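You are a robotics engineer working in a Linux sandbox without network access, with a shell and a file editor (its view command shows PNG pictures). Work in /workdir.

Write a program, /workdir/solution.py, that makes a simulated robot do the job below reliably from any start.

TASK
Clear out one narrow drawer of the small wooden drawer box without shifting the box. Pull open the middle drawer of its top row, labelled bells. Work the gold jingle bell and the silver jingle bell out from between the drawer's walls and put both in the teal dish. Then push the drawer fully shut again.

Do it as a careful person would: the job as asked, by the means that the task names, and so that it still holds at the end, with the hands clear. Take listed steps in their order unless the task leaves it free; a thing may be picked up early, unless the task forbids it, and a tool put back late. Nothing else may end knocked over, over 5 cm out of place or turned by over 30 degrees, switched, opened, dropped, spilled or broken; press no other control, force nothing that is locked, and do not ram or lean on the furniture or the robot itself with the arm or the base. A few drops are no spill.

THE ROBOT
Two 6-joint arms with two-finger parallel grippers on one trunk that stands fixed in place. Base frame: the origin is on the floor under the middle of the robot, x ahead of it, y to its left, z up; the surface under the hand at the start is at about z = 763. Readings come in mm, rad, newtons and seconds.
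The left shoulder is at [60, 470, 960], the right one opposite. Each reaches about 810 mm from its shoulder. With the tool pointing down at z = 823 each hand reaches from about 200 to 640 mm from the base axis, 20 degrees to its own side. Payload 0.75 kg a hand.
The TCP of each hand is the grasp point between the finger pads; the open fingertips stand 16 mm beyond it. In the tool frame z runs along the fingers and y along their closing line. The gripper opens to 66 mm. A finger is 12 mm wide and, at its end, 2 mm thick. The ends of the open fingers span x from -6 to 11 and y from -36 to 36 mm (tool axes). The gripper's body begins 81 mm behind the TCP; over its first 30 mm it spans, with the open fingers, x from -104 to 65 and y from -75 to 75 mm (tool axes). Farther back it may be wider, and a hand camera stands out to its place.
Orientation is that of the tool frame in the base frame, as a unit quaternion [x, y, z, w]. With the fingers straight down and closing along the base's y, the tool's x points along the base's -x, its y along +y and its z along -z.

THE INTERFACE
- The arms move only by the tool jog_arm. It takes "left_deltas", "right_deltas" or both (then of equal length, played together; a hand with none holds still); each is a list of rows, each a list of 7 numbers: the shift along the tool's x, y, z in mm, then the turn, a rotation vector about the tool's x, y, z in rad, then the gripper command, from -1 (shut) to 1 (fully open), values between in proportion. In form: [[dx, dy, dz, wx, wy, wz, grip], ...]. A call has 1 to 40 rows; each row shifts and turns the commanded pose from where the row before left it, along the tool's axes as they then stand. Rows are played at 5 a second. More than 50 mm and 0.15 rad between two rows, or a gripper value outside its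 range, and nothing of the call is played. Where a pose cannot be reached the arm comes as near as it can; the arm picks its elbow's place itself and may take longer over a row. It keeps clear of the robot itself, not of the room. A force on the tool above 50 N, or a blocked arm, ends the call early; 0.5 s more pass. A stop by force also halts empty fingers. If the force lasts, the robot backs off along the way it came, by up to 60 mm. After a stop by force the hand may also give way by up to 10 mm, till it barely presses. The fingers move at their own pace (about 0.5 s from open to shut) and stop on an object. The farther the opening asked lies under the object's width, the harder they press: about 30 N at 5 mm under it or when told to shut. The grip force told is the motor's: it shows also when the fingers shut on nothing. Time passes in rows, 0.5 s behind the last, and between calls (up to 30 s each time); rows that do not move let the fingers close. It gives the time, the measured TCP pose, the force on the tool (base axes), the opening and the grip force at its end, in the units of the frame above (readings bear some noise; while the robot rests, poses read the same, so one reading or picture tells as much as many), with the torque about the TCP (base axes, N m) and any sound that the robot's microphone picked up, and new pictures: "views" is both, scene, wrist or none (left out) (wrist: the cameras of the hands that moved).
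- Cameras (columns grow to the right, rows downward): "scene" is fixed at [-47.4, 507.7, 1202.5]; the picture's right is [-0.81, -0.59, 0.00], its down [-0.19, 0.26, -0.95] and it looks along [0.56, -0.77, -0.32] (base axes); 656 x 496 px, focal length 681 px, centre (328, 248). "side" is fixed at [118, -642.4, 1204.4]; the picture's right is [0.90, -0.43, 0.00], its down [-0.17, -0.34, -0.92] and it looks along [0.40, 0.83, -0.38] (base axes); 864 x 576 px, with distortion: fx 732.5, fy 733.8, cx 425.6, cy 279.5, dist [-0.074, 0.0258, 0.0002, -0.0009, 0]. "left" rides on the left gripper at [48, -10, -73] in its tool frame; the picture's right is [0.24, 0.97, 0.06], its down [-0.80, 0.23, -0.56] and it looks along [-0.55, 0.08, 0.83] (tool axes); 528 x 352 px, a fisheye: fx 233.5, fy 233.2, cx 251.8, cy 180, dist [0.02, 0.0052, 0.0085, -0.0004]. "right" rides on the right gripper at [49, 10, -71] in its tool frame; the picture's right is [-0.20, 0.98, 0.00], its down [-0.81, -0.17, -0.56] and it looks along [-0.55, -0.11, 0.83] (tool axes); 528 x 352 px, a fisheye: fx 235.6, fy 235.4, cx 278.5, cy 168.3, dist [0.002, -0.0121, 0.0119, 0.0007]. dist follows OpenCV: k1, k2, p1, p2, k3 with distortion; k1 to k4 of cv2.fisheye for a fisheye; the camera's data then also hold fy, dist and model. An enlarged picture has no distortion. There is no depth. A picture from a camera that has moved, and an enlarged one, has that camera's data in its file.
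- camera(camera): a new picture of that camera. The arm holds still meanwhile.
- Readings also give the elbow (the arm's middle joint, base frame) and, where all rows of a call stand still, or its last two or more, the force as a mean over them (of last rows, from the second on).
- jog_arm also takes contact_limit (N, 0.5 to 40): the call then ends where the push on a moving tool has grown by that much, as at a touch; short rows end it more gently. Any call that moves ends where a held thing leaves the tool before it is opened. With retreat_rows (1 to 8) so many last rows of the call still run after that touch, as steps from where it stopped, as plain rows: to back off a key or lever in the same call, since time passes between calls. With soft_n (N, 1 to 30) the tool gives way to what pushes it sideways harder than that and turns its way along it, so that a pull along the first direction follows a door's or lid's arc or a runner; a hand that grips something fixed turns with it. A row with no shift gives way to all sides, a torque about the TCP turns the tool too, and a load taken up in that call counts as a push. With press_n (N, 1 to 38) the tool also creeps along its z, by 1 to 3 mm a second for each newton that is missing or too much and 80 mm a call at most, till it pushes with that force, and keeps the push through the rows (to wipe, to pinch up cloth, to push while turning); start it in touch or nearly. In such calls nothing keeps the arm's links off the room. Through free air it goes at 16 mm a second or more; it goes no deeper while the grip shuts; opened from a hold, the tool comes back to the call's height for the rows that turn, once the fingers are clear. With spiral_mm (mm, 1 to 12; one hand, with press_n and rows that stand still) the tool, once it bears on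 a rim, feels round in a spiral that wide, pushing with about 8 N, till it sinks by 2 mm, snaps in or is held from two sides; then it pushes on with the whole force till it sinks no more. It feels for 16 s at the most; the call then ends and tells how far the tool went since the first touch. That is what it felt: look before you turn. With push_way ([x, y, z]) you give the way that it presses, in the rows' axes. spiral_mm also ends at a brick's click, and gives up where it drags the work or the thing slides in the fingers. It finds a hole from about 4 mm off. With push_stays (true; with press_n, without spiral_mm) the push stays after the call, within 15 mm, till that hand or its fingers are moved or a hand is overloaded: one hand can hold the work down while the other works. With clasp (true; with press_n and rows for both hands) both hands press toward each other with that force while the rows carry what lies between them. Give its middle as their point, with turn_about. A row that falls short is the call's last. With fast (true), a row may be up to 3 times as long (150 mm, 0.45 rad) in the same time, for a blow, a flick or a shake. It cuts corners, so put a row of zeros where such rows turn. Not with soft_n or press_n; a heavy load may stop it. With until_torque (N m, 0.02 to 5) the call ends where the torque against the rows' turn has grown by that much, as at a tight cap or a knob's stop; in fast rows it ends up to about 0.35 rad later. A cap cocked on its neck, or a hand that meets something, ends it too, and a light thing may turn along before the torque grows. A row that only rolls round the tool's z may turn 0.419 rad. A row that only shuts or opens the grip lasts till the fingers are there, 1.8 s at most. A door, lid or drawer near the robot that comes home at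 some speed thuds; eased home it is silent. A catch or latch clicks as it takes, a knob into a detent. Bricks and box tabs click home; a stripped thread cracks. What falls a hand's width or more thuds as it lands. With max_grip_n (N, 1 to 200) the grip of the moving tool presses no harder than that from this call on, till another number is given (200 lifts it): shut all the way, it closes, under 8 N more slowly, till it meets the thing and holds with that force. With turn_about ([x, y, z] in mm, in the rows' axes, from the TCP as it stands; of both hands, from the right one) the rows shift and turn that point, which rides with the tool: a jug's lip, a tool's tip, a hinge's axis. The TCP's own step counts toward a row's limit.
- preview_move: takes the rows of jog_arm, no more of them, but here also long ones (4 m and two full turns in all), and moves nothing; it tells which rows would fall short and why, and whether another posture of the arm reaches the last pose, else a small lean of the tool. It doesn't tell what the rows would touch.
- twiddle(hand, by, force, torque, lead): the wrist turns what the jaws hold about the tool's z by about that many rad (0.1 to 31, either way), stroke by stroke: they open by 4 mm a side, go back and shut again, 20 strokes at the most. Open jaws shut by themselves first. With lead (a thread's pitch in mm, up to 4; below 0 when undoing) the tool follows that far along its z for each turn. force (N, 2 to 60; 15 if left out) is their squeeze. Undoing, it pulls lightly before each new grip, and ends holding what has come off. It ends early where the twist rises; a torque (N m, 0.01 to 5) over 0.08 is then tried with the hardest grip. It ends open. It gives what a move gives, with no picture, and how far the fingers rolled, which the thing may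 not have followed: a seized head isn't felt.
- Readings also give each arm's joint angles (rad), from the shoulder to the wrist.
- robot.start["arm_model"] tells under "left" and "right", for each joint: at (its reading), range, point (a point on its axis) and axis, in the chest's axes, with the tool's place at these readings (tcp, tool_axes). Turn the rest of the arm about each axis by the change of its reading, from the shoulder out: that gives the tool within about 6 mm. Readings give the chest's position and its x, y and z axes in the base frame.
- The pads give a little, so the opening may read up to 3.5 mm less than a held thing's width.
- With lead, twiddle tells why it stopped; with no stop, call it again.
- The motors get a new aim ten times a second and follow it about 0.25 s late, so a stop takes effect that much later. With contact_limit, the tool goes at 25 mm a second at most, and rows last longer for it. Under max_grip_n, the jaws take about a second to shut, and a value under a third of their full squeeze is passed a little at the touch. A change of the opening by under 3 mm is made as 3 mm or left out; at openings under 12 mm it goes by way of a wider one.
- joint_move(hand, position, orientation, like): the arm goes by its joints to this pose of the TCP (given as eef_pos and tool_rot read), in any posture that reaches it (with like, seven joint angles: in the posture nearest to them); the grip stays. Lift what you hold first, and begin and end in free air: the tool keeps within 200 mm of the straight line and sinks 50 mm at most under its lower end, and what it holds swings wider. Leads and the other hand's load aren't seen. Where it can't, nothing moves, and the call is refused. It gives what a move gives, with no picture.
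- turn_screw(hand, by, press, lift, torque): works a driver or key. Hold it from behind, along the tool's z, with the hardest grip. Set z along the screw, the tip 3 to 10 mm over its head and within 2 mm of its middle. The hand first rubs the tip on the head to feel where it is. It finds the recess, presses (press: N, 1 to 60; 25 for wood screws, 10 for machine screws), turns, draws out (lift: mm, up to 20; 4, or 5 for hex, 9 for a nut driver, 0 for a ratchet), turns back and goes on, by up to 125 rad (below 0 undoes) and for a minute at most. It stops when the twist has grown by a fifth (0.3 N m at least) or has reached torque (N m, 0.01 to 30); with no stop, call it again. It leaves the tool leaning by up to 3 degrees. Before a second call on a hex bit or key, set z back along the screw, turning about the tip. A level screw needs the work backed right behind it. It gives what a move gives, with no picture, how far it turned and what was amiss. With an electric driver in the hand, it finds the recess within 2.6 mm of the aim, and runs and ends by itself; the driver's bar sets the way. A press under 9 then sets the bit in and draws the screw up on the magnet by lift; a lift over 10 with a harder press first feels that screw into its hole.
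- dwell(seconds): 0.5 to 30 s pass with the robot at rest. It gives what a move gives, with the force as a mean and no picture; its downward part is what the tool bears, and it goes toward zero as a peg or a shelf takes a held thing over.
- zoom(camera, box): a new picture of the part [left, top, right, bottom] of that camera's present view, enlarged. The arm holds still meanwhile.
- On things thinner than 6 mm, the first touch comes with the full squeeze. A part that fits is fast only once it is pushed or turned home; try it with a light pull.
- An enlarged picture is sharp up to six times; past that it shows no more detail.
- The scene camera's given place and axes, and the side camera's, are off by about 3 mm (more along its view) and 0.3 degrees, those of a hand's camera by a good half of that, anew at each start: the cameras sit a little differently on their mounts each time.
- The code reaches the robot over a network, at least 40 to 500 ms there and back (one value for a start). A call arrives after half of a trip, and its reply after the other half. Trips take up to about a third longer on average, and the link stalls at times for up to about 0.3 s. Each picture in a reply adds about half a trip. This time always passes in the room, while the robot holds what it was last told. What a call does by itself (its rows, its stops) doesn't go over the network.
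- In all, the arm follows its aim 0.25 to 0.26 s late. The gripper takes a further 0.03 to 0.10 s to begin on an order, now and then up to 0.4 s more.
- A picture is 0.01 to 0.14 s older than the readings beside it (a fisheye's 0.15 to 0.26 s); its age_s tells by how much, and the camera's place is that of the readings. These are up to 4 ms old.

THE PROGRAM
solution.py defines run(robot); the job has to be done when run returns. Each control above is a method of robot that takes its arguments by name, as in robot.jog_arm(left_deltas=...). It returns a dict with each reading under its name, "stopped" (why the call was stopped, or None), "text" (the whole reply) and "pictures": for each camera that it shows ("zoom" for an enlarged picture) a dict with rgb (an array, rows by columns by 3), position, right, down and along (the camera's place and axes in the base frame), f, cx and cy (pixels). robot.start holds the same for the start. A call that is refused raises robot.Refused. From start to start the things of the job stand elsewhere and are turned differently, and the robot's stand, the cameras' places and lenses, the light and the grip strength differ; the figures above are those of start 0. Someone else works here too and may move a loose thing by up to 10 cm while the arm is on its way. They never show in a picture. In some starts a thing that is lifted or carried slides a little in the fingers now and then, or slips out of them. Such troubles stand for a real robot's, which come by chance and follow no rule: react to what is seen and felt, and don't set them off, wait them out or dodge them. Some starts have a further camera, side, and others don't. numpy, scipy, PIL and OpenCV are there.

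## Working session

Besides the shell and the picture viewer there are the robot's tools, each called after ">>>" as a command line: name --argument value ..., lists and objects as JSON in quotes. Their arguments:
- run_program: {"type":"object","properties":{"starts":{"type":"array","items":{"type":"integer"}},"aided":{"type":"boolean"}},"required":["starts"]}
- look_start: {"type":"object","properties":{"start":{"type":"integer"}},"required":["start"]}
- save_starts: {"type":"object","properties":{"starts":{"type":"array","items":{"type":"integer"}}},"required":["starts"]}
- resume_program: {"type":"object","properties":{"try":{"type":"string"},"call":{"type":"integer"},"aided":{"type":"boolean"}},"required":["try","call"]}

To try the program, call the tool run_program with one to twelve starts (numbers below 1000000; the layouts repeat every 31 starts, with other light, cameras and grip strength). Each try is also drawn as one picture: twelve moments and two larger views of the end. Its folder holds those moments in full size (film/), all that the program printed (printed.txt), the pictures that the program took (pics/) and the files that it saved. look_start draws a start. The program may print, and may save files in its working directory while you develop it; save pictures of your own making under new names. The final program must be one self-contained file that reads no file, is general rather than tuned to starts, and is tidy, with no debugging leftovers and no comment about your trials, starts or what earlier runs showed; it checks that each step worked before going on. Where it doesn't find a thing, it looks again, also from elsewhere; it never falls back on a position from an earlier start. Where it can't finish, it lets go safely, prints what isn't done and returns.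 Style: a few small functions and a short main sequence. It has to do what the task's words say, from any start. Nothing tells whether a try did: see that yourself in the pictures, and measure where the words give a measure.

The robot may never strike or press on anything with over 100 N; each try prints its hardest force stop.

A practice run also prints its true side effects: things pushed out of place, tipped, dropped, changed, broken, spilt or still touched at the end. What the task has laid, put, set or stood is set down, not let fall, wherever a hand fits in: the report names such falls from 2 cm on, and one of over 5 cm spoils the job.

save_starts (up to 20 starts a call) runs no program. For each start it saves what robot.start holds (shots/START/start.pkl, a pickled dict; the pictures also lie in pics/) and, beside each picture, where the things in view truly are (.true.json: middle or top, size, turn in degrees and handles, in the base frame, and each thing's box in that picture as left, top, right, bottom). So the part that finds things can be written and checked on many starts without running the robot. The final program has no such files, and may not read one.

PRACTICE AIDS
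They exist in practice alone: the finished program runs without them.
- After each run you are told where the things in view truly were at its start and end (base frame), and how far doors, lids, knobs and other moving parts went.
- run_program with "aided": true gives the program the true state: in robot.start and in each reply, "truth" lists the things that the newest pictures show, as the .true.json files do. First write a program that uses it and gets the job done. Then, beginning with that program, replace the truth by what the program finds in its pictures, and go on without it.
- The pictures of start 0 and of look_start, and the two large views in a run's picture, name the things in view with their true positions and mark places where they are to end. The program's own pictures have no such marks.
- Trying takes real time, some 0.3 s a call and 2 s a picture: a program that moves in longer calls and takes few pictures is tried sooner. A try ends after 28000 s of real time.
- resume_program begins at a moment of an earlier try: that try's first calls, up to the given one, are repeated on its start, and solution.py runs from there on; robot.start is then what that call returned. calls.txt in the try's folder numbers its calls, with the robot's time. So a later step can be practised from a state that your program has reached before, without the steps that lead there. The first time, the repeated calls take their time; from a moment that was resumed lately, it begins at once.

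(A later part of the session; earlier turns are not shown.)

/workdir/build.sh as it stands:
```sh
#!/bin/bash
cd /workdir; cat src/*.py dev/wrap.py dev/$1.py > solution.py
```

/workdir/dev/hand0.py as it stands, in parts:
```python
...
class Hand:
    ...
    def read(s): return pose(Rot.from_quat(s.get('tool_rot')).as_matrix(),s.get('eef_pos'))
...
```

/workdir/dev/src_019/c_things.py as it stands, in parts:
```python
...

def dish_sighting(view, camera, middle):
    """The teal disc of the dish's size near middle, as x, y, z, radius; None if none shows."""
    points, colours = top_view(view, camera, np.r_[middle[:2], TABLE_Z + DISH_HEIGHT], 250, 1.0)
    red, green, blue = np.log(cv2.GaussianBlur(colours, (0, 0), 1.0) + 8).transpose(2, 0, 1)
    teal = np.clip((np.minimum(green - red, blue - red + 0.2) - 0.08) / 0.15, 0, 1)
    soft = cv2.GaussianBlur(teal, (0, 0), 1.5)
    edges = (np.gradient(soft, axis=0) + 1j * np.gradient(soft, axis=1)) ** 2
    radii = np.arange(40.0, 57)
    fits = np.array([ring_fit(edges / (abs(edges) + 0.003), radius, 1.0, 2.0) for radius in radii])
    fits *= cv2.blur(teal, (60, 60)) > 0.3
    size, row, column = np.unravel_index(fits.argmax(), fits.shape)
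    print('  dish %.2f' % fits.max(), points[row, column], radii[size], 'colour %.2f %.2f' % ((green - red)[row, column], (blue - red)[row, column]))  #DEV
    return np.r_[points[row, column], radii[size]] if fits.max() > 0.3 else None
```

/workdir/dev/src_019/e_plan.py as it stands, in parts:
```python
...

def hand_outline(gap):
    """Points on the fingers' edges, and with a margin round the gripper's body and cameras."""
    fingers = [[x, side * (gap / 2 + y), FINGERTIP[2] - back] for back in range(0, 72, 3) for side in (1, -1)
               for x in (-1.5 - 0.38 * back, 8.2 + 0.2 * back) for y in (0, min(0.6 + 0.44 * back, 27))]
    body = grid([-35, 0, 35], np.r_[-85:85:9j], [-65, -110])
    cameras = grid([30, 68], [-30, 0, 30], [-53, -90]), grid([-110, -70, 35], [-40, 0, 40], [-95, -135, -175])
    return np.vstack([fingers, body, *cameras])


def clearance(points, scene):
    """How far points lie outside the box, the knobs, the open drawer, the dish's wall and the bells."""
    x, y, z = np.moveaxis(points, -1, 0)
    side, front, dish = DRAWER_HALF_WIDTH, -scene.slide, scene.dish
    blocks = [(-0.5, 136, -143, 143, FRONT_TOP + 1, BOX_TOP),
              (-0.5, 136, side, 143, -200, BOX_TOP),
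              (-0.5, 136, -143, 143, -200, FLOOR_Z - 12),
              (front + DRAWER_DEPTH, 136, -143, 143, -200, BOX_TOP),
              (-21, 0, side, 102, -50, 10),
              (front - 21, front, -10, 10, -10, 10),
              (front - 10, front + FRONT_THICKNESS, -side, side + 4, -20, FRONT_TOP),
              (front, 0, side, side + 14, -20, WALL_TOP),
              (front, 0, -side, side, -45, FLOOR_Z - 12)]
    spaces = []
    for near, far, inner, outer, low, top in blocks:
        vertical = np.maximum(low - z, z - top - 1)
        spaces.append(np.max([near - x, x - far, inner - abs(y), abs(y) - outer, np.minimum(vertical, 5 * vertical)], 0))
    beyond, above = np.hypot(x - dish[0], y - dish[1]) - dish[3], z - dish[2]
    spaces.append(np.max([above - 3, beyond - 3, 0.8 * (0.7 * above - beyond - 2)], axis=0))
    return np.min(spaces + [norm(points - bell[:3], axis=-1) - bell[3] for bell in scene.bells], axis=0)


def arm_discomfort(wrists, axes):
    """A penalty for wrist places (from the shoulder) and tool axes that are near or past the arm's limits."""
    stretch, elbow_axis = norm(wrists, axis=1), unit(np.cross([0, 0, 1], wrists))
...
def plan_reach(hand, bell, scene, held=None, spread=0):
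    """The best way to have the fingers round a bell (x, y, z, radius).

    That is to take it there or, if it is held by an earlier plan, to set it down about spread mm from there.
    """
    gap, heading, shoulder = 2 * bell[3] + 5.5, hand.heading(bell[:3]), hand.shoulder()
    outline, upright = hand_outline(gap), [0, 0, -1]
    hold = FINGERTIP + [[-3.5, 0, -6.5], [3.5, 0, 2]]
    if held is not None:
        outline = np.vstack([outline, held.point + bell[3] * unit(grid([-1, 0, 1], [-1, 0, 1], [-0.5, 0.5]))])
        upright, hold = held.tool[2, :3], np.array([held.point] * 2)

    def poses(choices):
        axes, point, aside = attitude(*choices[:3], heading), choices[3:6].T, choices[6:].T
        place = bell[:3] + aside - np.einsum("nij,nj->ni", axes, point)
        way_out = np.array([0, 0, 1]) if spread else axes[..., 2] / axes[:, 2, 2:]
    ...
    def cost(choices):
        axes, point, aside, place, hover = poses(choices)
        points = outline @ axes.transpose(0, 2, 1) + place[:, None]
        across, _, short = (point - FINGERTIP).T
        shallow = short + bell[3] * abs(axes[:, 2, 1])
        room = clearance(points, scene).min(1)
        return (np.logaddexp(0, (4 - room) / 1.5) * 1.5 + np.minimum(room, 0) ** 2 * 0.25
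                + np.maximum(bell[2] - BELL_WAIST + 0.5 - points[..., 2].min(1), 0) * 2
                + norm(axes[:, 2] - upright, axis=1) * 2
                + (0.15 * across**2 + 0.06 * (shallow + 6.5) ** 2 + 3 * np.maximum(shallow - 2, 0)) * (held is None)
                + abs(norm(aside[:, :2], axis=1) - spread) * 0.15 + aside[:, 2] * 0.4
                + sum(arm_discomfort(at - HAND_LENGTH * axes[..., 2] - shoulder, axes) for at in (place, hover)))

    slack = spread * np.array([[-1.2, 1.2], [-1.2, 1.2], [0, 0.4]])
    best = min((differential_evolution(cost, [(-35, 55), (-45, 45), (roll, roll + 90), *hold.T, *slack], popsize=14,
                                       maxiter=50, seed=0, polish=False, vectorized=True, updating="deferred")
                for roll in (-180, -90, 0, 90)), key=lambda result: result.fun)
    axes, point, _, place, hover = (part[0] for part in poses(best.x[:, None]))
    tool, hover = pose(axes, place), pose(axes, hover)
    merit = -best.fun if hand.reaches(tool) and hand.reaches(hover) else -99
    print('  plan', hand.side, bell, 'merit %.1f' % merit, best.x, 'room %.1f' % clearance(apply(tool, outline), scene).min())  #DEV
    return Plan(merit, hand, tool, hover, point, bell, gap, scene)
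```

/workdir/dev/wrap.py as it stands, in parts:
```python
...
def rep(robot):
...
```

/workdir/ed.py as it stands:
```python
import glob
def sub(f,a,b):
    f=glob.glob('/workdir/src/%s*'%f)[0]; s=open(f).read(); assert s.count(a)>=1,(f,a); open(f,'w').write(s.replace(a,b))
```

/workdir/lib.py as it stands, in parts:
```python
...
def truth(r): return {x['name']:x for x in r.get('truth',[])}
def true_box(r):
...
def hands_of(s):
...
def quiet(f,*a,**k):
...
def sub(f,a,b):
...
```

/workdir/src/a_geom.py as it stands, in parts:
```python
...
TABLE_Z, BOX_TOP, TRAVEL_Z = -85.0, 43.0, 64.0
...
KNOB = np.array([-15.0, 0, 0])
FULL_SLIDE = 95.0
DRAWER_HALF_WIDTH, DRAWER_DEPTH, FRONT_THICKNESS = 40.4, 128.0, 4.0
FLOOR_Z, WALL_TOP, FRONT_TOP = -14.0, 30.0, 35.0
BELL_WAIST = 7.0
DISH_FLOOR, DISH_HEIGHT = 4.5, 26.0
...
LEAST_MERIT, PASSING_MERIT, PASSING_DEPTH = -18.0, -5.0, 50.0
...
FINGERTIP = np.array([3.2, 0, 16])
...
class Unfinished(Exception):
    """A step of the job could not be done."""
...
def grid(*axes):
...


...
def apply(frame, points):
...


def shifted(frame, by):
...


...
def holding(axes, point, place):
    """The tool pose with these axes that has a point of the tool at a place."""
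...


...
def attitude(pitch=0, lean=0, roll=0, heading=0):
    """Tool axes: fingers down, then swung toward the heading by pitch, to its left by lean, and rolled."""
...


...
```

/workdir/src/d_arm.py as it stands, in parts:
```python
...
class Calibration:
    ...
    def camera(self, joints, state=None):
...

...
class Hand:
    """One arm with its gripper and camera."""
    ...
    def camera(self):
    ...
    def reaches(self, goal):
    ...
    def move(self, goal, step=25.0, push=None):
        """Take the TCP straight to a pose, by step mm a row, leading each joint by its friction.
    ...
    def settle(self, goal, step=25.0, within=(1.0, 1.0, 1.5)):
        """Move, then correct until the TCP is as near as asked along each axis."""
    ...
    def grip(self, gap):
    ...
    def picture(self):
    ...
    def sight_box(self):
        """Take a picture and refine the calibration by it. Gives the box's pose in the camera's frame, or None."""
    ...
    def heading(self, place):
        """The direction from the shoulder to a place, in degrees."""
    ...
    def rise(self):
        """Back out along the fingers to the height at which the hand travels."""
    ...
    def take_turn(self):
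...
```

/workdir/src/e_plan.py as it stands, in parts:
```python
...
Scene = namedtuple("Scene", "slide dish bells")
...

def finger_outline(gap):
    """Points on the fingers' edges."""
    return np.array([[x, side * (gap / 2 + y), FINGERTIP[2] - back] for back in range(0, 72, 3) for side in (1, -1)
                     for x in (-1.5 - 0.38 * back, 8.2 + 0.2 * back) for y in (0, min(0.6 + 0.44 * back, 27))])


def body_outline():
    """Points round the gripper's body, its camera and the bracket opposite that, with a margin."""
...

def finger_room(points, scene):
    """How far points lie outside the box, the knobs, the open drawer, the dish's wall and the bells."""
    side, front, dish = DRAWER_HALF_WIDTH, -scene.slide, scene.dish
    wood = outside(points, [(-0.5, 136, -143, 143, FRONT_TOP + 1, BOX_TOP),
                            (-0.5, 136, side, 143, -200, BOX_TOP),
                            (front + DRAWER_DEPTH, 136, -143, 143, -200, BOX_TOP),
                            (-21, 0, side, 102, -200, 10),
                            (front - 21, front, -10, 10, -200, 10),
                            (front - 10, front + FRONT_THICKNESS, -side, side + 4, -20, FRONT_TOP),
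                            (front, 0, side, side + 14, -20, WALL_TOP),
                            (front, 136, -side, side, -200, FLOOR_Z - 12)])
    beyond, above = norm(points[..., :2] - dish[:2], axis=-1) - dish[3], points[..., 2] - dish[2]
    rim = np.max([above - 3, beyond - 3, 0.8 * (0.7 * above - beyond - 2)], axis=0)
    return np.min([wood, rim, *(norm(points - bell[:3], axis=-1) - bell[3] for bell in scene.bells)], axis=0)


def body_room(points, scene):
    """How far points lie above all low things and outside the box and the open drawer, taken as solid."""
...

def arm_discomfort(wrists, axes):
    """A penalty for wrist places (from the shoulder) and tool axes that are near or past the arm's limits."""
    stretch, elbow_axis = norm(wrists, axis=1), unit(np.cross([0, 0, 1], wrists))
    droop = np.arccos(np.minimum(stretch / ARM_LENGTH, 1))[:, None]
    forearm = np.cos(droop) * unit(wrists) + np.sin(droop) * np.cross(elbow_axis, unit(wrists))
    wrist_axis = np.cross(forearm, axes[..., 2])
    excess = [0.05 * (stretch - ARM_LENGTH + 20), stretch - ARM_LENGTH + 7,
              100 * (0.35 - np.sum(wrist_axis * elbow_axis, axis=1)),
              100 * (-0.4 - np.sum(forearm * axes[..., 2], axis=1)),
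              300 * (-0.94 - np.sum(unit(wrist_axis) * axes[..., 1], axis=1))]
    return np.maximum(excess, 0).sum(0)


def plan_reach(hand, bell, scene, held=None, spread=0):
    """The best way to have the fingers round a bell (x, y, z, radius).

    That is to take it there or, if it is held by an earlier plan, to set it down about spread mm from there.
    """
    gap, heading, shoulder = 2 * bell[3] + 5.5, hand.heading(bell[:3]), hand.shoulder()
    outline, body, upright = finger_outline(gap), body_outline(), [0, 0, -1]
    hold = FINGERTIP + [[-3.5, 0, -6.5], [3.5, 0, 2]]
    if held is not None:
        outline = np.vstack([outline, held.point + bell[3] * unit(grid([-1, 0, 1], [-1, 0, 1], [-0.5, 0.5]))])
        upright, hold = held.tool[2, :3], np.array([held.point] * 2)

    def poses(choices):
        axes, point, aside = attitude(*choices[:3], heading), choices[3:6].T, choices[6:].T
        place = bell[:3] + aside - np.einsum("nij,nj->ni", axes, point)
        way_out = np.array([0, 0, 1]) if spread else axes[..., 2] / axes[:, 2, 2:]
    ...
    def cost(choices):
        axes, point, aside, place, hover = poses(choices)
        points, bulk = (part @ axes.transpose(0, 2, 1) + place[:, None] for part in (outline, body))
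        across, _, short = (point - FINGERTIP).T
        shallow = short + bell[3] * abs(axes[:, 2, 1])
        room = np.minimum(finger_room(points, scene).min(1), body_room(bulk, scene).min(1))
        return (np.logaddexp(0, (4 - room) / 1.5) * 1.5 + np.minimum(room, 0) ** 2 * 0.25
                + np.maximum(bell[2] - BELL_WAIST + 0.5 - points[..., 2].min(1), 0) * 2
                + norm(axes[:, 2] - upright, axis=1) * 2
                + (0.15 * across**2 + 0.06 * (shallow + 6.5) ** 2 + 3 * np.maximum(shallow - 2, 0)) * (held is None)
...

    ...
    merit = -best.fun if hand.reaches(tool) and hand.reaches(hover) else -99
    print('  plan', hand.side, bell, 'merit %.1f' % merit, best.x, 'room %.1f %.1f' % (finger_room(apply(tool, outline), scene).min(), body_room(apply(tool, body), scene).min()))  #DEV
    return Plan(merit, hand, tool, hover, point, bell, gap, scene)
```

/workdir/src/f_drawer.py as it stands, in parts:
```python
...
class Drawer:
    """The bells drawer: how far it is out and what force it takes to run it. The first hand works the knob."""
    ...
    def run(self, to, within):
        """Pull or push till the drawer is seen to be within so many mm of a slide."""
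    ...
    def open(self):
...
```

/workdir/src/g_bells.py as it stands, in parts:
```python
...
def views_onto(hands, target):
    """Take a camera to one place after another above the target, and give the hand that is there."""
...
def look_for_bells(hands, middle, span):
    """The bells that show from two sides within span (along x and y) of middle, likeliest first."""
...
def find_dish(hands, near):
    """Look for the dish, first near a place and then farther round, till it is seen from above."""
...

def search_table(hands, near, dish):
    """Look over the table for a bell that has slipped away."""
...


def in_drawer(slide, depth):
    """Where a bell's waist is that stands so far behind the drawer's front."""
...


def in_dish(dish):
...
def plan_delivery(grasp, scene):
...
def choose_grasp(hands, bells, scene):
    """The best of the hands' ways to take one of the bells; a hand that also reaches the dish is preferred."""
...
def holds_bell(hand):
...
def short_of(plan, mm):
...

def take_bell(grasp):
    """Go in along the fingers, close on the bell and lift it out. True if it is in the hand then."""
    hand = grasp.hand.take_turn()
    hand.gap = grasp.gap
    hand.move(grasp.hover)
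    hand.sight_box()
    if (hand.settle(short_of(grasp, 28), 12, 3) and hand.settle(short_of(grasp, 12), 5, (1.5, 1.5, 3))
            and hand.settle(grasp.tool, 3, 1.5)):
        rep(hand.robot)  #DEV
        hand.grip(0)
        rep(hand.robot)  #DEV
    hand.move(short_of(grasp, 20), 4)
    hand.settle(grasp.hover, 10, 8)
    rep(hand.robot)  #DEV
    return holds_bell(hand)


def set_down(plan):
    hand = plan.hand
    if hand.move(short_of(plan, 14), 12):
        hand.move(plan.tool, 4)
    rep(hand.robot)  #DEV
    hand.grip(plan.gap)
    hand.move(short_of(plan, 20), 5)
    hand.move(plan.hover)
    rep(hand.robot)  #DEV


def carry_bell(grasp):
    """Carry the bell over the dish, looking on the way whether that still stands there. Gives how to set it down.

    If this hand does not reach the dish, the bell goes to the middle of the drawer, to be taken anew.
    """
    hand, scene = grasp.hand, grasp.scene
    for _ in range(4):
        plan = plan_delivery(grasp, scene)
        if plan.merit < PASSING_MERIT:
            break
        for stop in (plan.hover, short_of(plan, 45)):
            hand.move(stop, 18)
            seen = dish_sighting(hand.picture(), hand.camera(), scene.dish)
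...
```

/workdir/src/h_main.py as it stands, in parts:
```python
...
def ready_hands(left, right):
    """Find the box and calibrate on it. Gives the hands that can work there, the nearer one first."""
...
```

```bash
cd /workdir && cat > e1.py <<'E'
from ed import sub
s=open('src/e_plan.py').read()
a=s.index('def finger_outline'); b=s.index('def arm_discomfort')
s=s[:a]+'''def hand_outline(gap):
    """Points on the fingers' edges, and with a margin round the gripper's body, camera and bracket."""
    fingers = [[x, side * (gap / 2 + y), FINGERTIP[2] - back] for back in range(0, 72, 3) for side in (1, -1)
               for x in (-1.5 - 0.38 * back, 8.2 + 0.2 * back) for y in (0, min(0.6 + 0.44 * back, 27))]
    return np.vstack([fingers, grid(np.r_[-35:35:5j], np.r_[-85:85:11j], [-65]),
                      grid(np.r_[-35:35:5j], [-85, 85], [-80, -95, -110]),
                      grid([38, 53, 68], np.r_[-30:30:5j], [-60, -75, -90]),
                      grid([-110, -90, -70, -50, 35], np.r_[-40:40:5j], [-95, -175]),
                      grid([-110], np.r_[-40:40:5j], [-115, -135, -155])])


def clearance(points, scene):
    """How far points lie outside the box, the knobs, the open drawer, the dish's wall and the bells."""
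    x, y, z = np.moveaxis(points, -1, 0)
    side, front, dish = DRAWER_HALF_WIDTH, -scene.slide, scene.dish
    blocks = [(-0.5, 136, -143, 143, FRONT_TOP + 1, BOX_TOP),
              (-0.5, 136, side, 143, -200, BOX_TOP),
              (front + DRAWER_DEPTH, 136, -143, 143, -200, BOX_TOP),
              (-21, 0, side, 102, -200, 10),
              (front - 21, front, -14, 14, -200, 10),
              (front - 10, front + FRONT_THICKNESS, -side, side + 4, -200, FRONT_TOP),
              (front, 0, side, side + 14, -20, WALL_TOP),
              (front, 136, -side, side, -200, FLOOR_Z - 12)]
    spaces = []
    for near, far, inner, outer, low, top in blocks:
        over = np.maximum(low - z, z - top - 1)
        spaces.append(np.max([near - x, x - far, inner - abs(y), abs(y) - outer, np.minimum(over, 5 * over)], axis=0))
    beyond, above = np.hypot(x - dish[0], y - dish[1]) - dish[3], z - dish[2]
    spaces.append(np.max([above - 3, beyond - 3, 0.8 * (0.7 * above - beyond - 2)], axis=0))
    return np.min(spaces + [norm(points - bell[:3], axis=-1) - bell[3] for bell in scene.bells], axis=0)


'''+s[b:]
open('src/e_plan.py','w').write(s)
sub('e','''    outline, body, upright = finger_outline(gap), body_outline(), [0, 0, -1]
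''','''    outline, upright = hand_outline(gap), [0, 0, -1]
''')
sub('e','''        points, bulk = (part @ axes.transpose(0, 2, 1) + place[:, None] for part in (outline, body))
''','''        points = outline @ axes.transpose(0, 2, 1) + place[:, None]
''')
sub('e','room = np.minimum(finger_room(points, scene).min(1), body_room(bulk, scene).min(1))','room = clearance(points, scene).min(1)')
sub('e',"'room %.1f %.1f' % (finger_room(apply(tool, outline), scene).min(), body_room(apply(tool, body), scene).min()))","'room %.1f' % clearance(apply(tool, outline), scene).min())")
E
python e1.py; sed -i 's/finger_outline/hand_outline/g; s/finger_room/clearance/g' t20.py; python t20.py 0
cat > t43.py <<'E'
from lib import *
# dense check of delivery plans against the true solid shapes
def dense():
    return np.vstack([grid(np.r_[-30:30:13j], np.r_[-78:78:32j], np.r_[-73:-110:8j]),grid(np.r_[35:66:7j], np.r_[-25:25:11j], np.r_[-66:-95:6j]),grid(np.r_[-105:30:28j], np.r_[-35:35:15j], np.r_[-100:-175:16j])])
D=dense()
def true_room(p,slide):
    x,y,z=p.T; f=-slide
    bl=[(0,136,0,143,-85,43),(-21,0,85,102,-8,8),(-21,0,85,102,-69,-53),(f-21,f,-8,8,-8,8),(f,0,-44,44,-18,35)]
    return min(np.max([a-x,x-b,c-abs(y),abs(y)-d,e-z,z-g],0).min() for a,b,c,d,e,g in bl)
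for s in (22,28,0,20,16):
    H,dish=hands_of(s); sc=Scene(94.5,dish,[]); row=[]
    for h in H:
        for b in ([-40,-12],[-67,12],[-45,25]):
            g=quiet(plan_reach,h,np.r_[b,-7,8.5],sc); p=quiet(plan_delivery,g,sc)
            row.append('%s %.1f/%.1f r%.0f,%.0f'%(h.side[0],g.merit,p.merit,true_room(apply(g.tool,D),94.5),true_room(apply(p.tool,D),94.5)))
    print(s,dish[:2],' | '.join(row))
E
python t43.py
```

```text
layout 0
 -80 l-10.9 ( 2.0  0.4 -1.1) l -5.5 ( 0.1  0.5  3.9) l -5.9 (-2.6  0.6  0.6) l-11.5 (-1.6  5.1 -2.6) r-12.5 ( 2.0  0.5 -1.5)
 -70 l-10.4 ( 1.6  0.5 -1.2) l -2.5 (-1.7  0.5  5.1) l -2.6 (-4.4  0.5  3.3) r -5.9 (-0.3  0.5  3.0) r-10.8 ( 1.9  0.5 -1.1)
 -15 l -7.5 ( 2.0  0.5  2.0) l -2.9 (-1.7  0.5  4.4) l -2.2 (-3.4  0.5  4.8) r -4.2 (-2.9  0.5  2.1) l -8.1 ( 2.0  0.5  1.3)
   0 l-10.8 ( 0.6  0.6 -1.6) l -4.2 (-2.8  0.5  2.0) l -3.4 (-4.8  0.6  2.1) r -4.7 (-3.1  0.5  2.1) r-10.6 ( 1.0  0.6 -1.3)
  10 l-14.2 ( 2.0  1.1 -2.3) l -5.8 (-2.6  0.5  0.8) l -3.8 (-4.8  0.5  2.0) r -5.8 (-2.7  0.5  0.8) r-14.0 ( 0.9  0.5 -2.9)
  22 l-25.8 ( 1.1  0.5 -6.4) l-12.3 ( 1.1  0.8 -1.9) l-10.5 ( 1.5  2.4 -0.7) r-12.5 ( 1.2  0.6 -1.9) r-23.1 ( 0.5  0.5 -5.7)
0.77s a plan
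22 [-102.3 -133.8] l -0.7/-2.9 r30,13 | l -2.6/-2.1 r26,15 | l -1.4/-2.9 r31,18 | r -1.2/-0.9 r24,13 | r -2.3/-0.8 r26,12 | r -1.1/-0.7 r15,25
28 [ -71.7 -126.6] l -0.6/-3.1 r28,11 | l -1.7/-2.3 r28,14 | l -0.5/-3.2 r28,16 | r -0.9/-0.9 r23,13 | r -1.8/-1.2 r27,8 | r -1.0/-0.9 r20,13
0 [-114.3 -141.1] l -1.1/-99.0 r26,15 | l -5.1/-99.0 r26,15 | l -3.5/-99.0 r31,15 | r -3.6/-0.8 r20,25 | r -5.2/-0.8 r22,32 | r -2.7/-0.6 r11,44
20 [ -87.1 -128.3] l -0.6/-1.6 r28,12 | l -1.6/-1.1 r29,15 | l -0.5/-1.6 r28,17 | r -1.4/-0.9 r24,14 | r -2.5/-0.9 r25,20 | r -1.2/-0.7 r14,20
16 [-124.  -142.6] l -0.9/-2.0 r29,15 | l -3.6/-1.7 r26,16 | l -2.5/-2.1 r30,16 | r -0.8/-0.9 r23,20 | r -1.6/-0.9 r28,38 | r -0.9/-0.9 r21,44
```

```bash
cd /workdir && cat > e1.py <<'E'
from ed import sub
s=open('src/g_bells.py').read()
a=s.index('def search_table'); b=s.index('def in_drawer')
s=s[:a]+'''def search_table(hands, lost, scene):
    """Look over the table, nearest places first, for a bell (x, y, z, radius) that has slipped away."""
    places = grid([-170, -55, 60], np.r_[-460:461:115], [TABLE_Z + BELL_WAIST])
    for place in sorted(places, key=lambda place: norm((place - lost[:3])[:2])):
        if place[0] < 0 or abs(place[1]) > 150:
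            for bell in look_for_bells(hands, place, (65, 65)):
                beside_dish = norm((bell - scene.dish)[:2]) > scene.dish[3] - 8
                if beside_dish and clearance(bell[:3], scene) > 4 and abs(bell[3] - lost[3]) < 1:
                    return bell
    raise Unfinished("a bell is nowhere to be seen")


'''+s[b:]
a=s.index('def take_bell')
s=s[:a]+'''def take_bell(grasp):
    """Go in along the fingers, close on the bell and lift it out. True if it is in the hand then."""
    hand = grasp.hand.take_turn()
    hand.gap = grasp.gap
    hand.move(grasp.hover)
    hand.sight_box()
    if (hand.settle(short_of(grasp, 28), 12, 3) and hand.settle(short_of(grasp, 12), 5, (1.5, 1.5, 3))
            and hand.settle(grasp.tool, 3, 1.5) and not -6 < hand.grip(0) - 2 * grasp.bell[3] < 3):
        hand.grip(grasp.gap)
    rep(hand.robot)  #DEV
    hand.move(short_of(grasp, 20), 4)
    hand.settle(grasp.hover, 10, 8)
    rep(hand.robot)  #DEV
    return holds_bell(hand)


def carry(hand, goal, step=18):
    """Move on, unless the bell has slipped out. True if it is still in the hand."""
    if holds_bell(hand):
        hand.move(goal, step)
    return holds_bell(hand)


def set_down(plan):
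    hand = plan.hand
    if carry(hand, short_of(plan, 14), 12) and carry(hand, plan.tool, 4):
        rep(hand.robot)  #DEV
        hand.grip(plan.gap)
        hand.move(short_of(plan, 20), 5)
    hand.move(plan.hover)
    rep(hand.robot)  #DEV


def deliver(grasp):
    """Set the held bell down in the dish, after a look from close above whether that still stands there.

    If this hand does not reach the dish, the bell goes to the middle of the drawer, to be taken anew.
    """
    hand, scene = grasp.hand, grasp.scene
    for _ in range(3):
        plan = plan_delivery(grasp, scene)
        if plan.merit < PASSING_MERIT:
            break
        if not (carry(hand, plan.hover) and carry(hand, short_of(plan, 45))):
            return hand.move(plan.hover)
        dish = dish_sighting(hand.picture(), hand.camera(), scene.dish, scene.dish[3:])
        if dish is None and carry(hand, plan.hover):
            dish = find_dish([hand], scene.dish)
            carry(hand, plan.hover)
        if not holds_bell(hand) or norm((dish - scene.dish)[:2]) < 9:
            return set_down(plan)
        carry(hand, plan.hover)
        shift = (dish - scene.dish) * [1, 1, 0, 0]
        scene = Scene(scene.slide, dish, [bell + shift * (bell[2] < FLOOR_Z) for bell in scene.bells])
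    plan = plan_reach(hand, np.r_[in_drawer(scene.slide, PASSING_DEPTH), grasp.bell[3]], scene, grasp)
    if plan.merit > LEAST_MERIT and carry(hand, plan.hover):
        set_down(plan)


def move_bell(grasp):
    """Take a bell to the dish; if that cannot be done, put it back."""
    if take_bell(grasp):
        try:
            deliver(grasp)
        finally:
            grasp.hand.rise()
            if carry(grasp.hand, grasp.hover):
                set_down(grasp)


def clear_drawer(drawer):
    """Open the drawer and move bells until both are seen in the dish."""
    drawer.open()
    hands = drawer.hands
    dish = last = np.r_[in_drawer(drawer.slide, 0), BELL_RADIUS]
    for _ in range(10):
        dish = find_dish(hands, dish)
        delivered = look_for_bells(hands, in_dish(dish), [dish[3] - 10] * 2)
        if len(delivered) >= 2:
            return
        drawer.open()
        bells = look_for_bells(hands, in_drawer(drawer.slide, 66), (58, 36))[:2]
        if not bells:
            drawer.run(AJAR_SLIDE, 8)
            bells = [search_table(hands, np.r_[dish[:3], last[3]], Scene(drawer.slide, dish, []))]
        grasp = choose_grasp(hands, bells, Scene(drawer.slide, dish, bells + delivered))
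        print('## grasp', grasp.hand.side, grasp.bell, 'merit %.1f' % grasp.merit)  #DEV
        move_bell(grasp)
        last = grasp.bell
    raise Unfinished("not both bells are in the dish")


'''
open('src/g_bells.py','w').write(s)
sub('a','FULL_SLIDE = 95.0','FULL_SLIDE, AJAR_SLIDE = 95.0, 20.0')
sub('a','BELL_WAIST = 7.0','BELL_RADIUS, BELL_WAIST = 8.5, 7.0')
sub('c','def dish_sighting(view, camera, middle):\n    """The teal disc of the dish\'s size near middle','def dish_sighting(view, camera, middle, radii=range(42, 54)):\n    """The teal disc with one of these radii near middle')
sub('c','    radii = np.arange(40.0, 57)\n','')
E
python e1.py
cat > dev/drop.py <<'E'
def main(robot):
    left, right = Hand(robot, "left"), Hand(robot, "right")
    left.other, right.other = right, left
    hands = ready_hands(left, right); drawer=Drawer(hands); drawer.open(); dish=find_dish(hands,np.array([-100,-150,0.]))
    rng=np.random.default_rng(int(robot.start['left_eef_pos'][0]*10)); B=inv(true_box(robot.start))
    bells=look_for_bells(hands, in_drawer(drawer.slide, 66), (58, 36))
    def where(name):
        for n,k,o in robot.log[::-1]:
            if name in truth(o): t=truth(o)[name]; return apply(B,t['centre']),t.get('tilt',0)
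    names=[x['name'] for x in robot.log[-1][2]['truth'] if 'jingle' in x['name']]; print(names)
    R=bells[0][3]
    def allb():
        return [(apply(B,x['centre']),x.get('tilt',0)) for x in robot.log[-1][2]['truth'] if 'jingle' in x['name']]
    for first in bells:
        b=first
        for it in range(5):
          try:
            others=[np.r_[p,R] for p,_ in allb() if norm((p-b[:3])[:2])>8]
            sc=Scene(drawer.slide,dish,others+[b])
            g=choose_grasp(hands,[b],sc); hand=g.hand
            ok=take_bell(g); print('## took',ok,b,g.merit)
            if not ok: break
            kind=rng.choice(['drawer','dish','table']) if it else 'drawer'
            spot={'drawer':in_drawer(drawer.slide,50)+[0,0,62],'dish':in_dish(dish)+[0,0,50],'table':np.array([-175,rng.uniform(-40,60),-30])}[kind]
            for _ in range(300):
                axes=attitude(rng.uniform(-30,50),rng.uniform(-45,45),rng.uniform(-120,120),hand.heading(spot))
                tool=holding(axes,g.point,spot); pts=apply(tool,hand_outline(30))
                tilt=np.degrees(np.arccos((axes@g.tool[2,:3])[2]))
                if tilt>40 and clearance(pts,sc._replace(bells=others)).min()>5 and pts[:,2].min()>-70 and hand.reaches(tool) and hand.reaches(shifted(tool,[0,0,90-spot[2]])): break
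            else: tool=holding(g.tool[:3,:3],g.point,spot)
            hand.move(shifted(tool,[0,0,90-spot[2]])); hand.move(tool,12); hand.grip(30); hand.move(shifted(tool,[0,0,90-spot[2]]))
            next(views_onto(hands,np.r_[spot[:2],-50]))
            new=[(p,t) for p,t in allb() if all(norm(p-o[:3])>3 for o in others)]
            print('## dropped',kind,tilt,new)
            p=new[0][0]; z=-7 if p[2]>-30 else (TABLE_Z+DISH_FLOOR+7 if norm((p-dish[:3])[:2])<dish[3]-5 else TABLE_Z+7)
            seen=look_for_bells(hands,np.r_[p[:2]+rng.uniform(-25,25,2)*[1,z<-20]-[0,p[1]*(z>-20)],z],(60,60))
            b=np.r_[p[:2],z,R]
          except (Unfinished,IndexError) as e: print('## skip',e); break
E
./build.sh drop
```

```text
(no output)
```

>>> run_program --starts '[2033,2037,1012,2029]' --aided true

```text
start 2033: the program ran to its end; ended at 312 s after 137 calls; force stops 0; side effects: none; picture: runs/022_start2033/film.png
truly, at the start (base frame, mm): bells drawer middle [583.0, 62.0, 854.0], slid to 0.0 (shut 0.0, open 95.0); sorting dish middle [412.0, -82.0, 782.0], turned -153.0 degrees; small drawer box middle [593.0, 63.0, 833.0], turned -89.0 degrees; twine drawer middle [584.0, -31.0, 854.0], slid to 0.0 (shut 0.0, open 95.0); buttons drawer middle [582.0, 156.0, 854.0], slid to 0.0 (shut 0.0, open 95.0); spare drawer middle [584.0, -31.0, 793.0], slid to 0.0 (shut 0.0, open 95.0); enamel dot backing film middle [518.0, 276.0, 770.0], turned -82.0 degrees; foam drawer middle [582.0, 156.0, 793.0], slid to 0.0 (shut 0.0, open 95.0); large enamel dot middle [514.0, 304.0, 772.0], turned -82.0 degrees; gems drawer middle [583.0, 62.0, 793.0], slid to 0.0 (shut 0.0, open 95.0); large enamel dot middle [526.0, 305.0, 772.0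], turned -82.0 degrees; blue pulpboard tag middle [558.0, 348.0, 770.0], turned -95.0 degrees
truly, at the end (base frame, mm): bells drawer middle [495.0, 56.0, 854.0], slid to 88.2 (shut 0.0, open 95.0); jingle bell middle [510.0, 68.0, 847.0], turned 91.0 degrees; sorting dish middle [412.0, -82.0, 782.0], turned -153.0 degrees; jingle bell middle [450.0, 73.0, 849.0], turned -83.0 degrees; small drawer box middle [593.0, 59.0, 833.0], turned -89.0 degrees; buttons drawer middle [581.0, 152.0, 854.0], slid to 0.0 (shut 0.0, open 95.0); twine drawer middle [586.0, -35.0, 854.0], slid to 0.0 (shut 0.0, open 95.0); gems drawer middle [583.0, 59.0, 793.0], slid to 0.0 (shut 0.0, open 95.0); foam drawer middle [581.0, 152.0, 793.0], slid to 0.0 (shut 0.0, open 95.0); spare drawer middle [586.0, -35.0, 793.0], slid to 0.0 (shut 0.0, open 95.0); small enamel dot middle [522.0, 248.0, 771.0], turned -82.0 degrees; small enamel dot middle [510.0, 255.0, 771.0], turned -82.0 degrees; small enamel dot middle [534.0, 250.0, 771.0], turned -82.0 degrees; small enamel dot middle [521.0, 257.0, 771.0], turned -82.0 degrees; small enamel dot middle [497.0, 263.0, 771.0], turned -82.0 degrees; small enamel dot middle [508.0, 264.0, 771.0], turned -82.0 degrees
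truly, parts that move: bells drawer slides from 0 (shut) to 95 (open) mm: 0 at the start, 0 to 95 on the way, 88.2 at the end; twine drawer slides from 0 (shut) to 95 (open) mm: 0 at the start, 0 to 0 on the way, 0 at the end; buttons drawer slides from 0 (shut) to 95 (open) mm: 0 at the start, 0 to 0 on the way, 0 at the end; spare drawer slides from 0 (shut) to 95 (open) mm: 0 at the start, 0 to 0 on the way, 0 at the end; foam drawer slides from 0 (shut) to 95 (open) mm: 0 at the start, 0 to 0 on the way, 0 at the end; gems drawer slides from 0 (shut) to 95 (open) mm: 0 at the start, 0 to 0 on the way, 0 at the end; pull tab slides from 0 (shut) to 12 (open) mm: 0 at the start, 0 to 0 on the way, 0 at the end; stamp press lid turns from 0 (shut) to 186 (open) degrees: -1.2 at the start, -1.2 to -1.2 on the way, -1.2 at the end

start 2037: the program ran to its end; ended at 707 s after 274 calls; force stops 0; side effects: none; picture: runs/022_start2037/film.png
truly, at the start (base frame, mm): bells drawer middle [545.0, 24.0, 840.0], slid to 0.0 (shut 0.0, open 95.0); sorting dish middle [381.0, -106.0, 769.0], turned 94.0 degrees; small drawer box middle [555.0, 24.0, 819.0], turned -91.0 degrees; buttons drawer middle [547.0, 118.0, 840.0], slid to 0.0 (shut 0.0, open 95.0); enamel dot backing film middle [494.0, 232.0, 756.0], turned -91.0 degrees; twine drawer middle [543.0, -69.0, 840.0], slid to 0.0 (shut 0.0, open 95.0); foam drawer middle [547.0, 118.0, 779.0], slid to 0.0 (shut 0.0, open 95.0); spare drawer middle [543.0, -69.0, 779.0], slid to 0.0 (shut 0.0, open 95.0); gems drawer middle [545.0, 24.0, 779.0], slid to 0.0 (shut 0.0, open 95.0); blue pulpboard tag middle [576.0, 324.0, 756.0], turned -116.0 degrees; cream pulpboard tag middle [541.0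, 414.0, 756.0], turned -89.0 degrees; press crank middle [750.0, 218.0, 888.0], turned to 0.0 degrees (shut 0.0, open 1080.0); ink pad lid middle [646.0, -274.0, 768.0], turned -75.0 degrees; cocoa card middle [556.0, -428.0, 763.0], turned -89.0 degrees
truly, at the end (base frame, mm): bells drawer middle [452.0, 26.0, 840.0], slid to 91.7 (shut 0.0, open 95.0); jingle bell middle [195.0, 69.0, 762.0], turned -33.0 degrees; sorting dish middle [379.0, -107.0, 769.0], turned 94.0 degrees; jingle bell middle [401.0, -117.0, 766.0], turned 48.0 degrees; small drawer box middle [554.0, 24.0, 819.0], turned -91.0 degrees; buttons drawer middle [546.0, 117.0, 840.0], slid to 0.0 (shut 0.0, open 95.0); enamel dot backing film middle [494.0, 232.0, 756.0], turned -91.0 degrees; gems drawer middle [544.0, 24.0, 779.0], slid to 0.0 (shut 0.0, open 95.0); foam drawer middle [546.0, 117.0, 779.0], slid to 0.0 (shut 0.0, open 95.0); twine drawer middle [542.0, -70.0, 840.0], slid to 0.0 (shut 0.0, open 95.0); cream pulpboard tag middle [541.0, 414.0, 756.0], turned -89.0 degrees; spare drawer middle [542.0, -70.0, 779.0], slid to 0.0 (shut 0.0, open 95.0); blue pulpboard tag middle [576.0, 324.0, 756.0], turned -116.0 degrees
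truly, parts that move: bells drawer slides from 0 (shut) to 95 (open) mm: 0 at the start, 0 to 93.1 on the way, 91.7 at the end; buttons drawer slides from 0 (shut) to 95 (open) mm: 0 at the start, 0 to 0 on the way, 0 at the end; twine drawer slides from 0 (shut) to 95 (open) mm: 0 at the start, 0 to 0 on the way, 0 at the end; foam drawer slides from 0 (shut) to 95 (open) mm: 0 at the start, 0 to 0 on the way, 0 at the end; spare drawer slides from 0 (shut) to 95 (open) mm: 0 at the start, 0 to 0 on the way, 0 at the end; gems drawer slides from 0 (shut) to 95 (open) mm: 0 at the start, 0 to 0 on the way, 0 at the end; press crank turns from 0 (shut) to 1080 (open) degrees: 0 at the start, 0 to 0 on the way, 0 at the end; pull tab slides from 0 (shut) to 12 (open) mm: 0 at the start, 0 to 0 on the way, 0 at the end

start 1012: the program ran to its end; ended at 400 s after 188 calls; force stops 0; side effects: none; picture: runs/022_start1012/film.png
truly, at the start (base frame, mm): bells drawer middle [487.0, 76.0, 837.0], slid to 0.0 (shut 0.0, open 95.0); sorting dish middle [351.0, -62.0, 766.0], turned -73.0 degrees; small drawer box middle [497.0, 76.0, 816.0], turned -86.0 degrees; twine drawer middle [493.0, -17.0, 837.0], slid to 0.0 (shut 0.0, open 95.0); buttons drawer middle [481.0, 169.0, 837.0], slid to 0.0 (shut 0.0, open 95.0); spare drawer middle [493.0, -17.0, 776.0], slid to 0.0 (shut 0.0, open 95.0); gems drawer middle [487.0, 76.0, 776.0], slid to 0.0 (shut 0.0, open 95.0); blue pulpboard tag middle [429.0, 380.0, 753.0], turned -129.0 degrees; enamel dot backing film middle [507.0, 298.0, 753.0], turned -46.0 degrees; foam drawer middle [481.0, 169.0, 776.0], slid to 0.0 (shut 0.0, open 95.0); cream pulpboard tag middle [417.0, 467.0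, 753.0], turned -134.0 degrees; press crank middle [769.0, 259.0, 885.0], turned to 0.0 degrees (shut 0.0, open 1080.0); ink pad lid middle [640.0, -208.0, 765.0], turned -70.0 degrees; cocoa card middle [562.0, -368.0, 760.0], turned -85.0 degrees
truly, at the end (base frame, mm): bells drawer middle [400.0, 62.0, 837.0], slid to 89.0 (shut 0.0, open 95.0); jingle bell middle [448.0, 39.0, 833.0], turned 138.0 degrees; sorting dish middle [350.0, -63.0, 766.0], turned -73.0 degrees; jingle bell middle [314.0, 97.0, 760.0], turned -45.0 degrees; small drawer box middle [499.0, 68.0, 816.0], turned -86.0 degrees; buttons drawer middle [483.0, 161.0, 837.0], slid to 0.0 (shut 0.0, open 95.0); foam drawer middle [483.0, 161.0, 776.0], slid to 0.0 (shut 0.0, open 95.0); gems drawer middle [489.0, 68.0, 776.0], slid to 0.0 (shut 0.0, open 95.0); twine drawer middle [495.0, -25.0, 837.0], slid to 0.0 (shut 0.0, open 95.0); spare drawer middle [495.0, -25.0, 776.0], slid to 0.0 (shut 0.0, open 95.0); enamel dot backing film middle [507.0, 298.0, 753.0], turned -46.0 degrees; blue pulpboard tag middle [429.0, 380.0, 753.0], turned -129.0 degrees; cream pulpboard tag middle [417.0, 467.0, 753.0], turned -134.0 degrees; stamp press lid middle [742.0, 65.0, 764.0], turned to -1.2 degrees (shut 0.0, open 186.0); hinged stamp press middle [745.0, 60.0, 761.0], turned -141.0 degrees; press crank middle [769.0, 259.0, 885.0], turned to 0.0 degrees (shut 0.0, open 1080.0)
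truly, parts that move: bells drawer slides from 0 (shut) to 95 (open) mm: 0 at the start, 0 to 93.1 on the way, 89 at the end; twine drawer slides from 0 (shut) to 95 (open) mm: 0 at the start, 0 to 0 on the way, 0 at the end; buttons drawer slides from 0 (shut) to 95 (open) mm: 0 at the start, 0 to 0 on the way, 0 at the end; spare drawer slides from 0 (shut) to 95 (open) mm: 0 at the start, 0 to 0 on the way, 0 at the end; gems drawer slides from 0 (shut) to 95 (open) mm: 0 at the start, 0 to 0 on the way, 0 at the end; foam drawer slides from 0 (shut) to 95 (open) mm: 0 at the start, 0 to 0 on the way, 0 at the end; press crank turns from 0 (shut) to 1080 (open) degrees: 0 at the start, 0 to 0 on the way, 0 at the end; pull tab slides from 0 (shut) to 12 (open) mm: 0 at the start, 0 to 0 on the way, 0 at the end

start 2029: the program ran to its end; ended at 412 s after 196 calls; force stops 0; side effects: none; picture: runs/022_start2029/film.png
truly, at the start (base frame, mm): bells drawer middle [532.0, 25.0, 839.0], slid to 0.0 (shut 0.0, open 95.0); sorting dish middle [375.0, -101.0, 768.0], turned -163.0 degrees; small drawer box middle [542.0, 25.0, 818.0], turned -90.0 degrees; buttons drawer middle [532.0, 118.0, 839.0], slid to 0.0 (shut 0.0, open 95.0); twine drawer middle [533.0, -68.0, 839.0], slid to 0.0 (shut 0.0, open 95.0); large enamel dot middle [424.0, 262.0, 757.0], turned -89.0 degrees; enamel dot backing film middle [447.0, 234.0, 755.0], turned -89.0 degrees; large enamel dot middle [436.0, 262.0, 757.0], turned -89.0 degrees; large enamel dot middle [447.0, 262.0, 757.0], turned -89.0 degrees; large enamel dot middle [459.0, 263.0, 757.0], turned -89.0 degrees; foam drawer middle [532.0, 118.0, 778.0], slid to 0.0 (shut 0.0, open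 95.0); spare drawer middle [533.0, -68.0, 778.0], slid to 0.0 (shut 0.0, open 95.0); blue pulpboard tag middle [469.0, 333.0, 755.0], turned -88.0 degrees; gems drawer middle [532.0, 25.0, 778.0], slid to 0.0 (shut 0.0, open 95.0); cream pulpboard tag middle [478.0, 419.0, 755.0], turned -50.0 degrees; ink pad lid middle [640.0, -271.0, 767.0], turned -73.0 degrees
truly, at the end (base frame, mm): bells drawer middle [436.0, 22.0, 839.0], slid to 95.0 (shut 0.0, open 95.0); jingle bell middle [389.0, 9.0, 832.0], turned -155.0 degrees; sorting dish middle [375.0, -101.0, 768.0], turned -163.0 degrees; jingle bell middle [425.0, 15.0, 832.0], turned 152.0 degrees; small drawer box middle [541.0, 23.0, 818.0], turned -89.0 degrees; buttons drawer middle [530.0, 117.0, 839.0], slid to 0.0 (shut 0.0, open 95.0); twine drawer middle [532.0, -70.0, 839.0], slid to 0.0 (shut 0.0, open 95.0); gems drawer middle [531.0, 23.0, 778.0], slid to 0.0 (shut 0.0, open 95.0); foam drawer middle [530.0, 117.0, 778.0], slid to 0.0 (shut 0.0, open 95.0); spare drawer middle [532.0, -70.0, 778.0], slid to 0.0 (shut 0.0, open 95.0); small enamel dot middle [425.0, 206.0, 757.0], turned -89.0 degrees; small enamel dot middle [425.0, 215.0, 757.0], turned -89.0 degrees; small enamel dot middle [425.0, 224.0, 757.0], turned -89.0 degrees; small enamel dot middle [425.0, 233.0, 757.0], turned -89.0 degrees; enamel dot backing film middle [447.0, 234.0, 755.0], turned -89.0 degrees; small enamel dot middle [424.0, 242.0, 757.0], turned -89.0 degrees
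truly, parts that move: bells drawer slides from 0 (shut) to 95 (open) mm: 0 at the start, 0 to 95 on the way, 95 at the end; buttons drawer slides from 0 (shut) to 95 (open) mm: 0 at the start, 0 to 0 on the way, 0 at the end; twine drawer slides from 0 (shut) to 95 (open) mm: 0 at the start, 0 to 0 on the way, 0 at the end; foam drawer slides from 0 (shut) to 95 (open) mm: 0 at the start, 0 to 0 on the way, 0 at the end; spare drawer slides from 0 (shut) to 95 (open) mm: 0 at the start, 0 to 0 on the way, 0 at the end; gems drawer slides from 0 (shut) to 95 (open) mm: 0 at the start, 0 to 0 on the way, 0 at the end; pull tab slides from 0 (shut) to 12 (open) mm: 0 at the start, 0 to 0 on the way, 0 at the end; stamp press lid turns from 0 (shut) to 186 (open) degrees: -1.2 at the start, -1.2 to -1.2 on the way, -1.2 at the end
```

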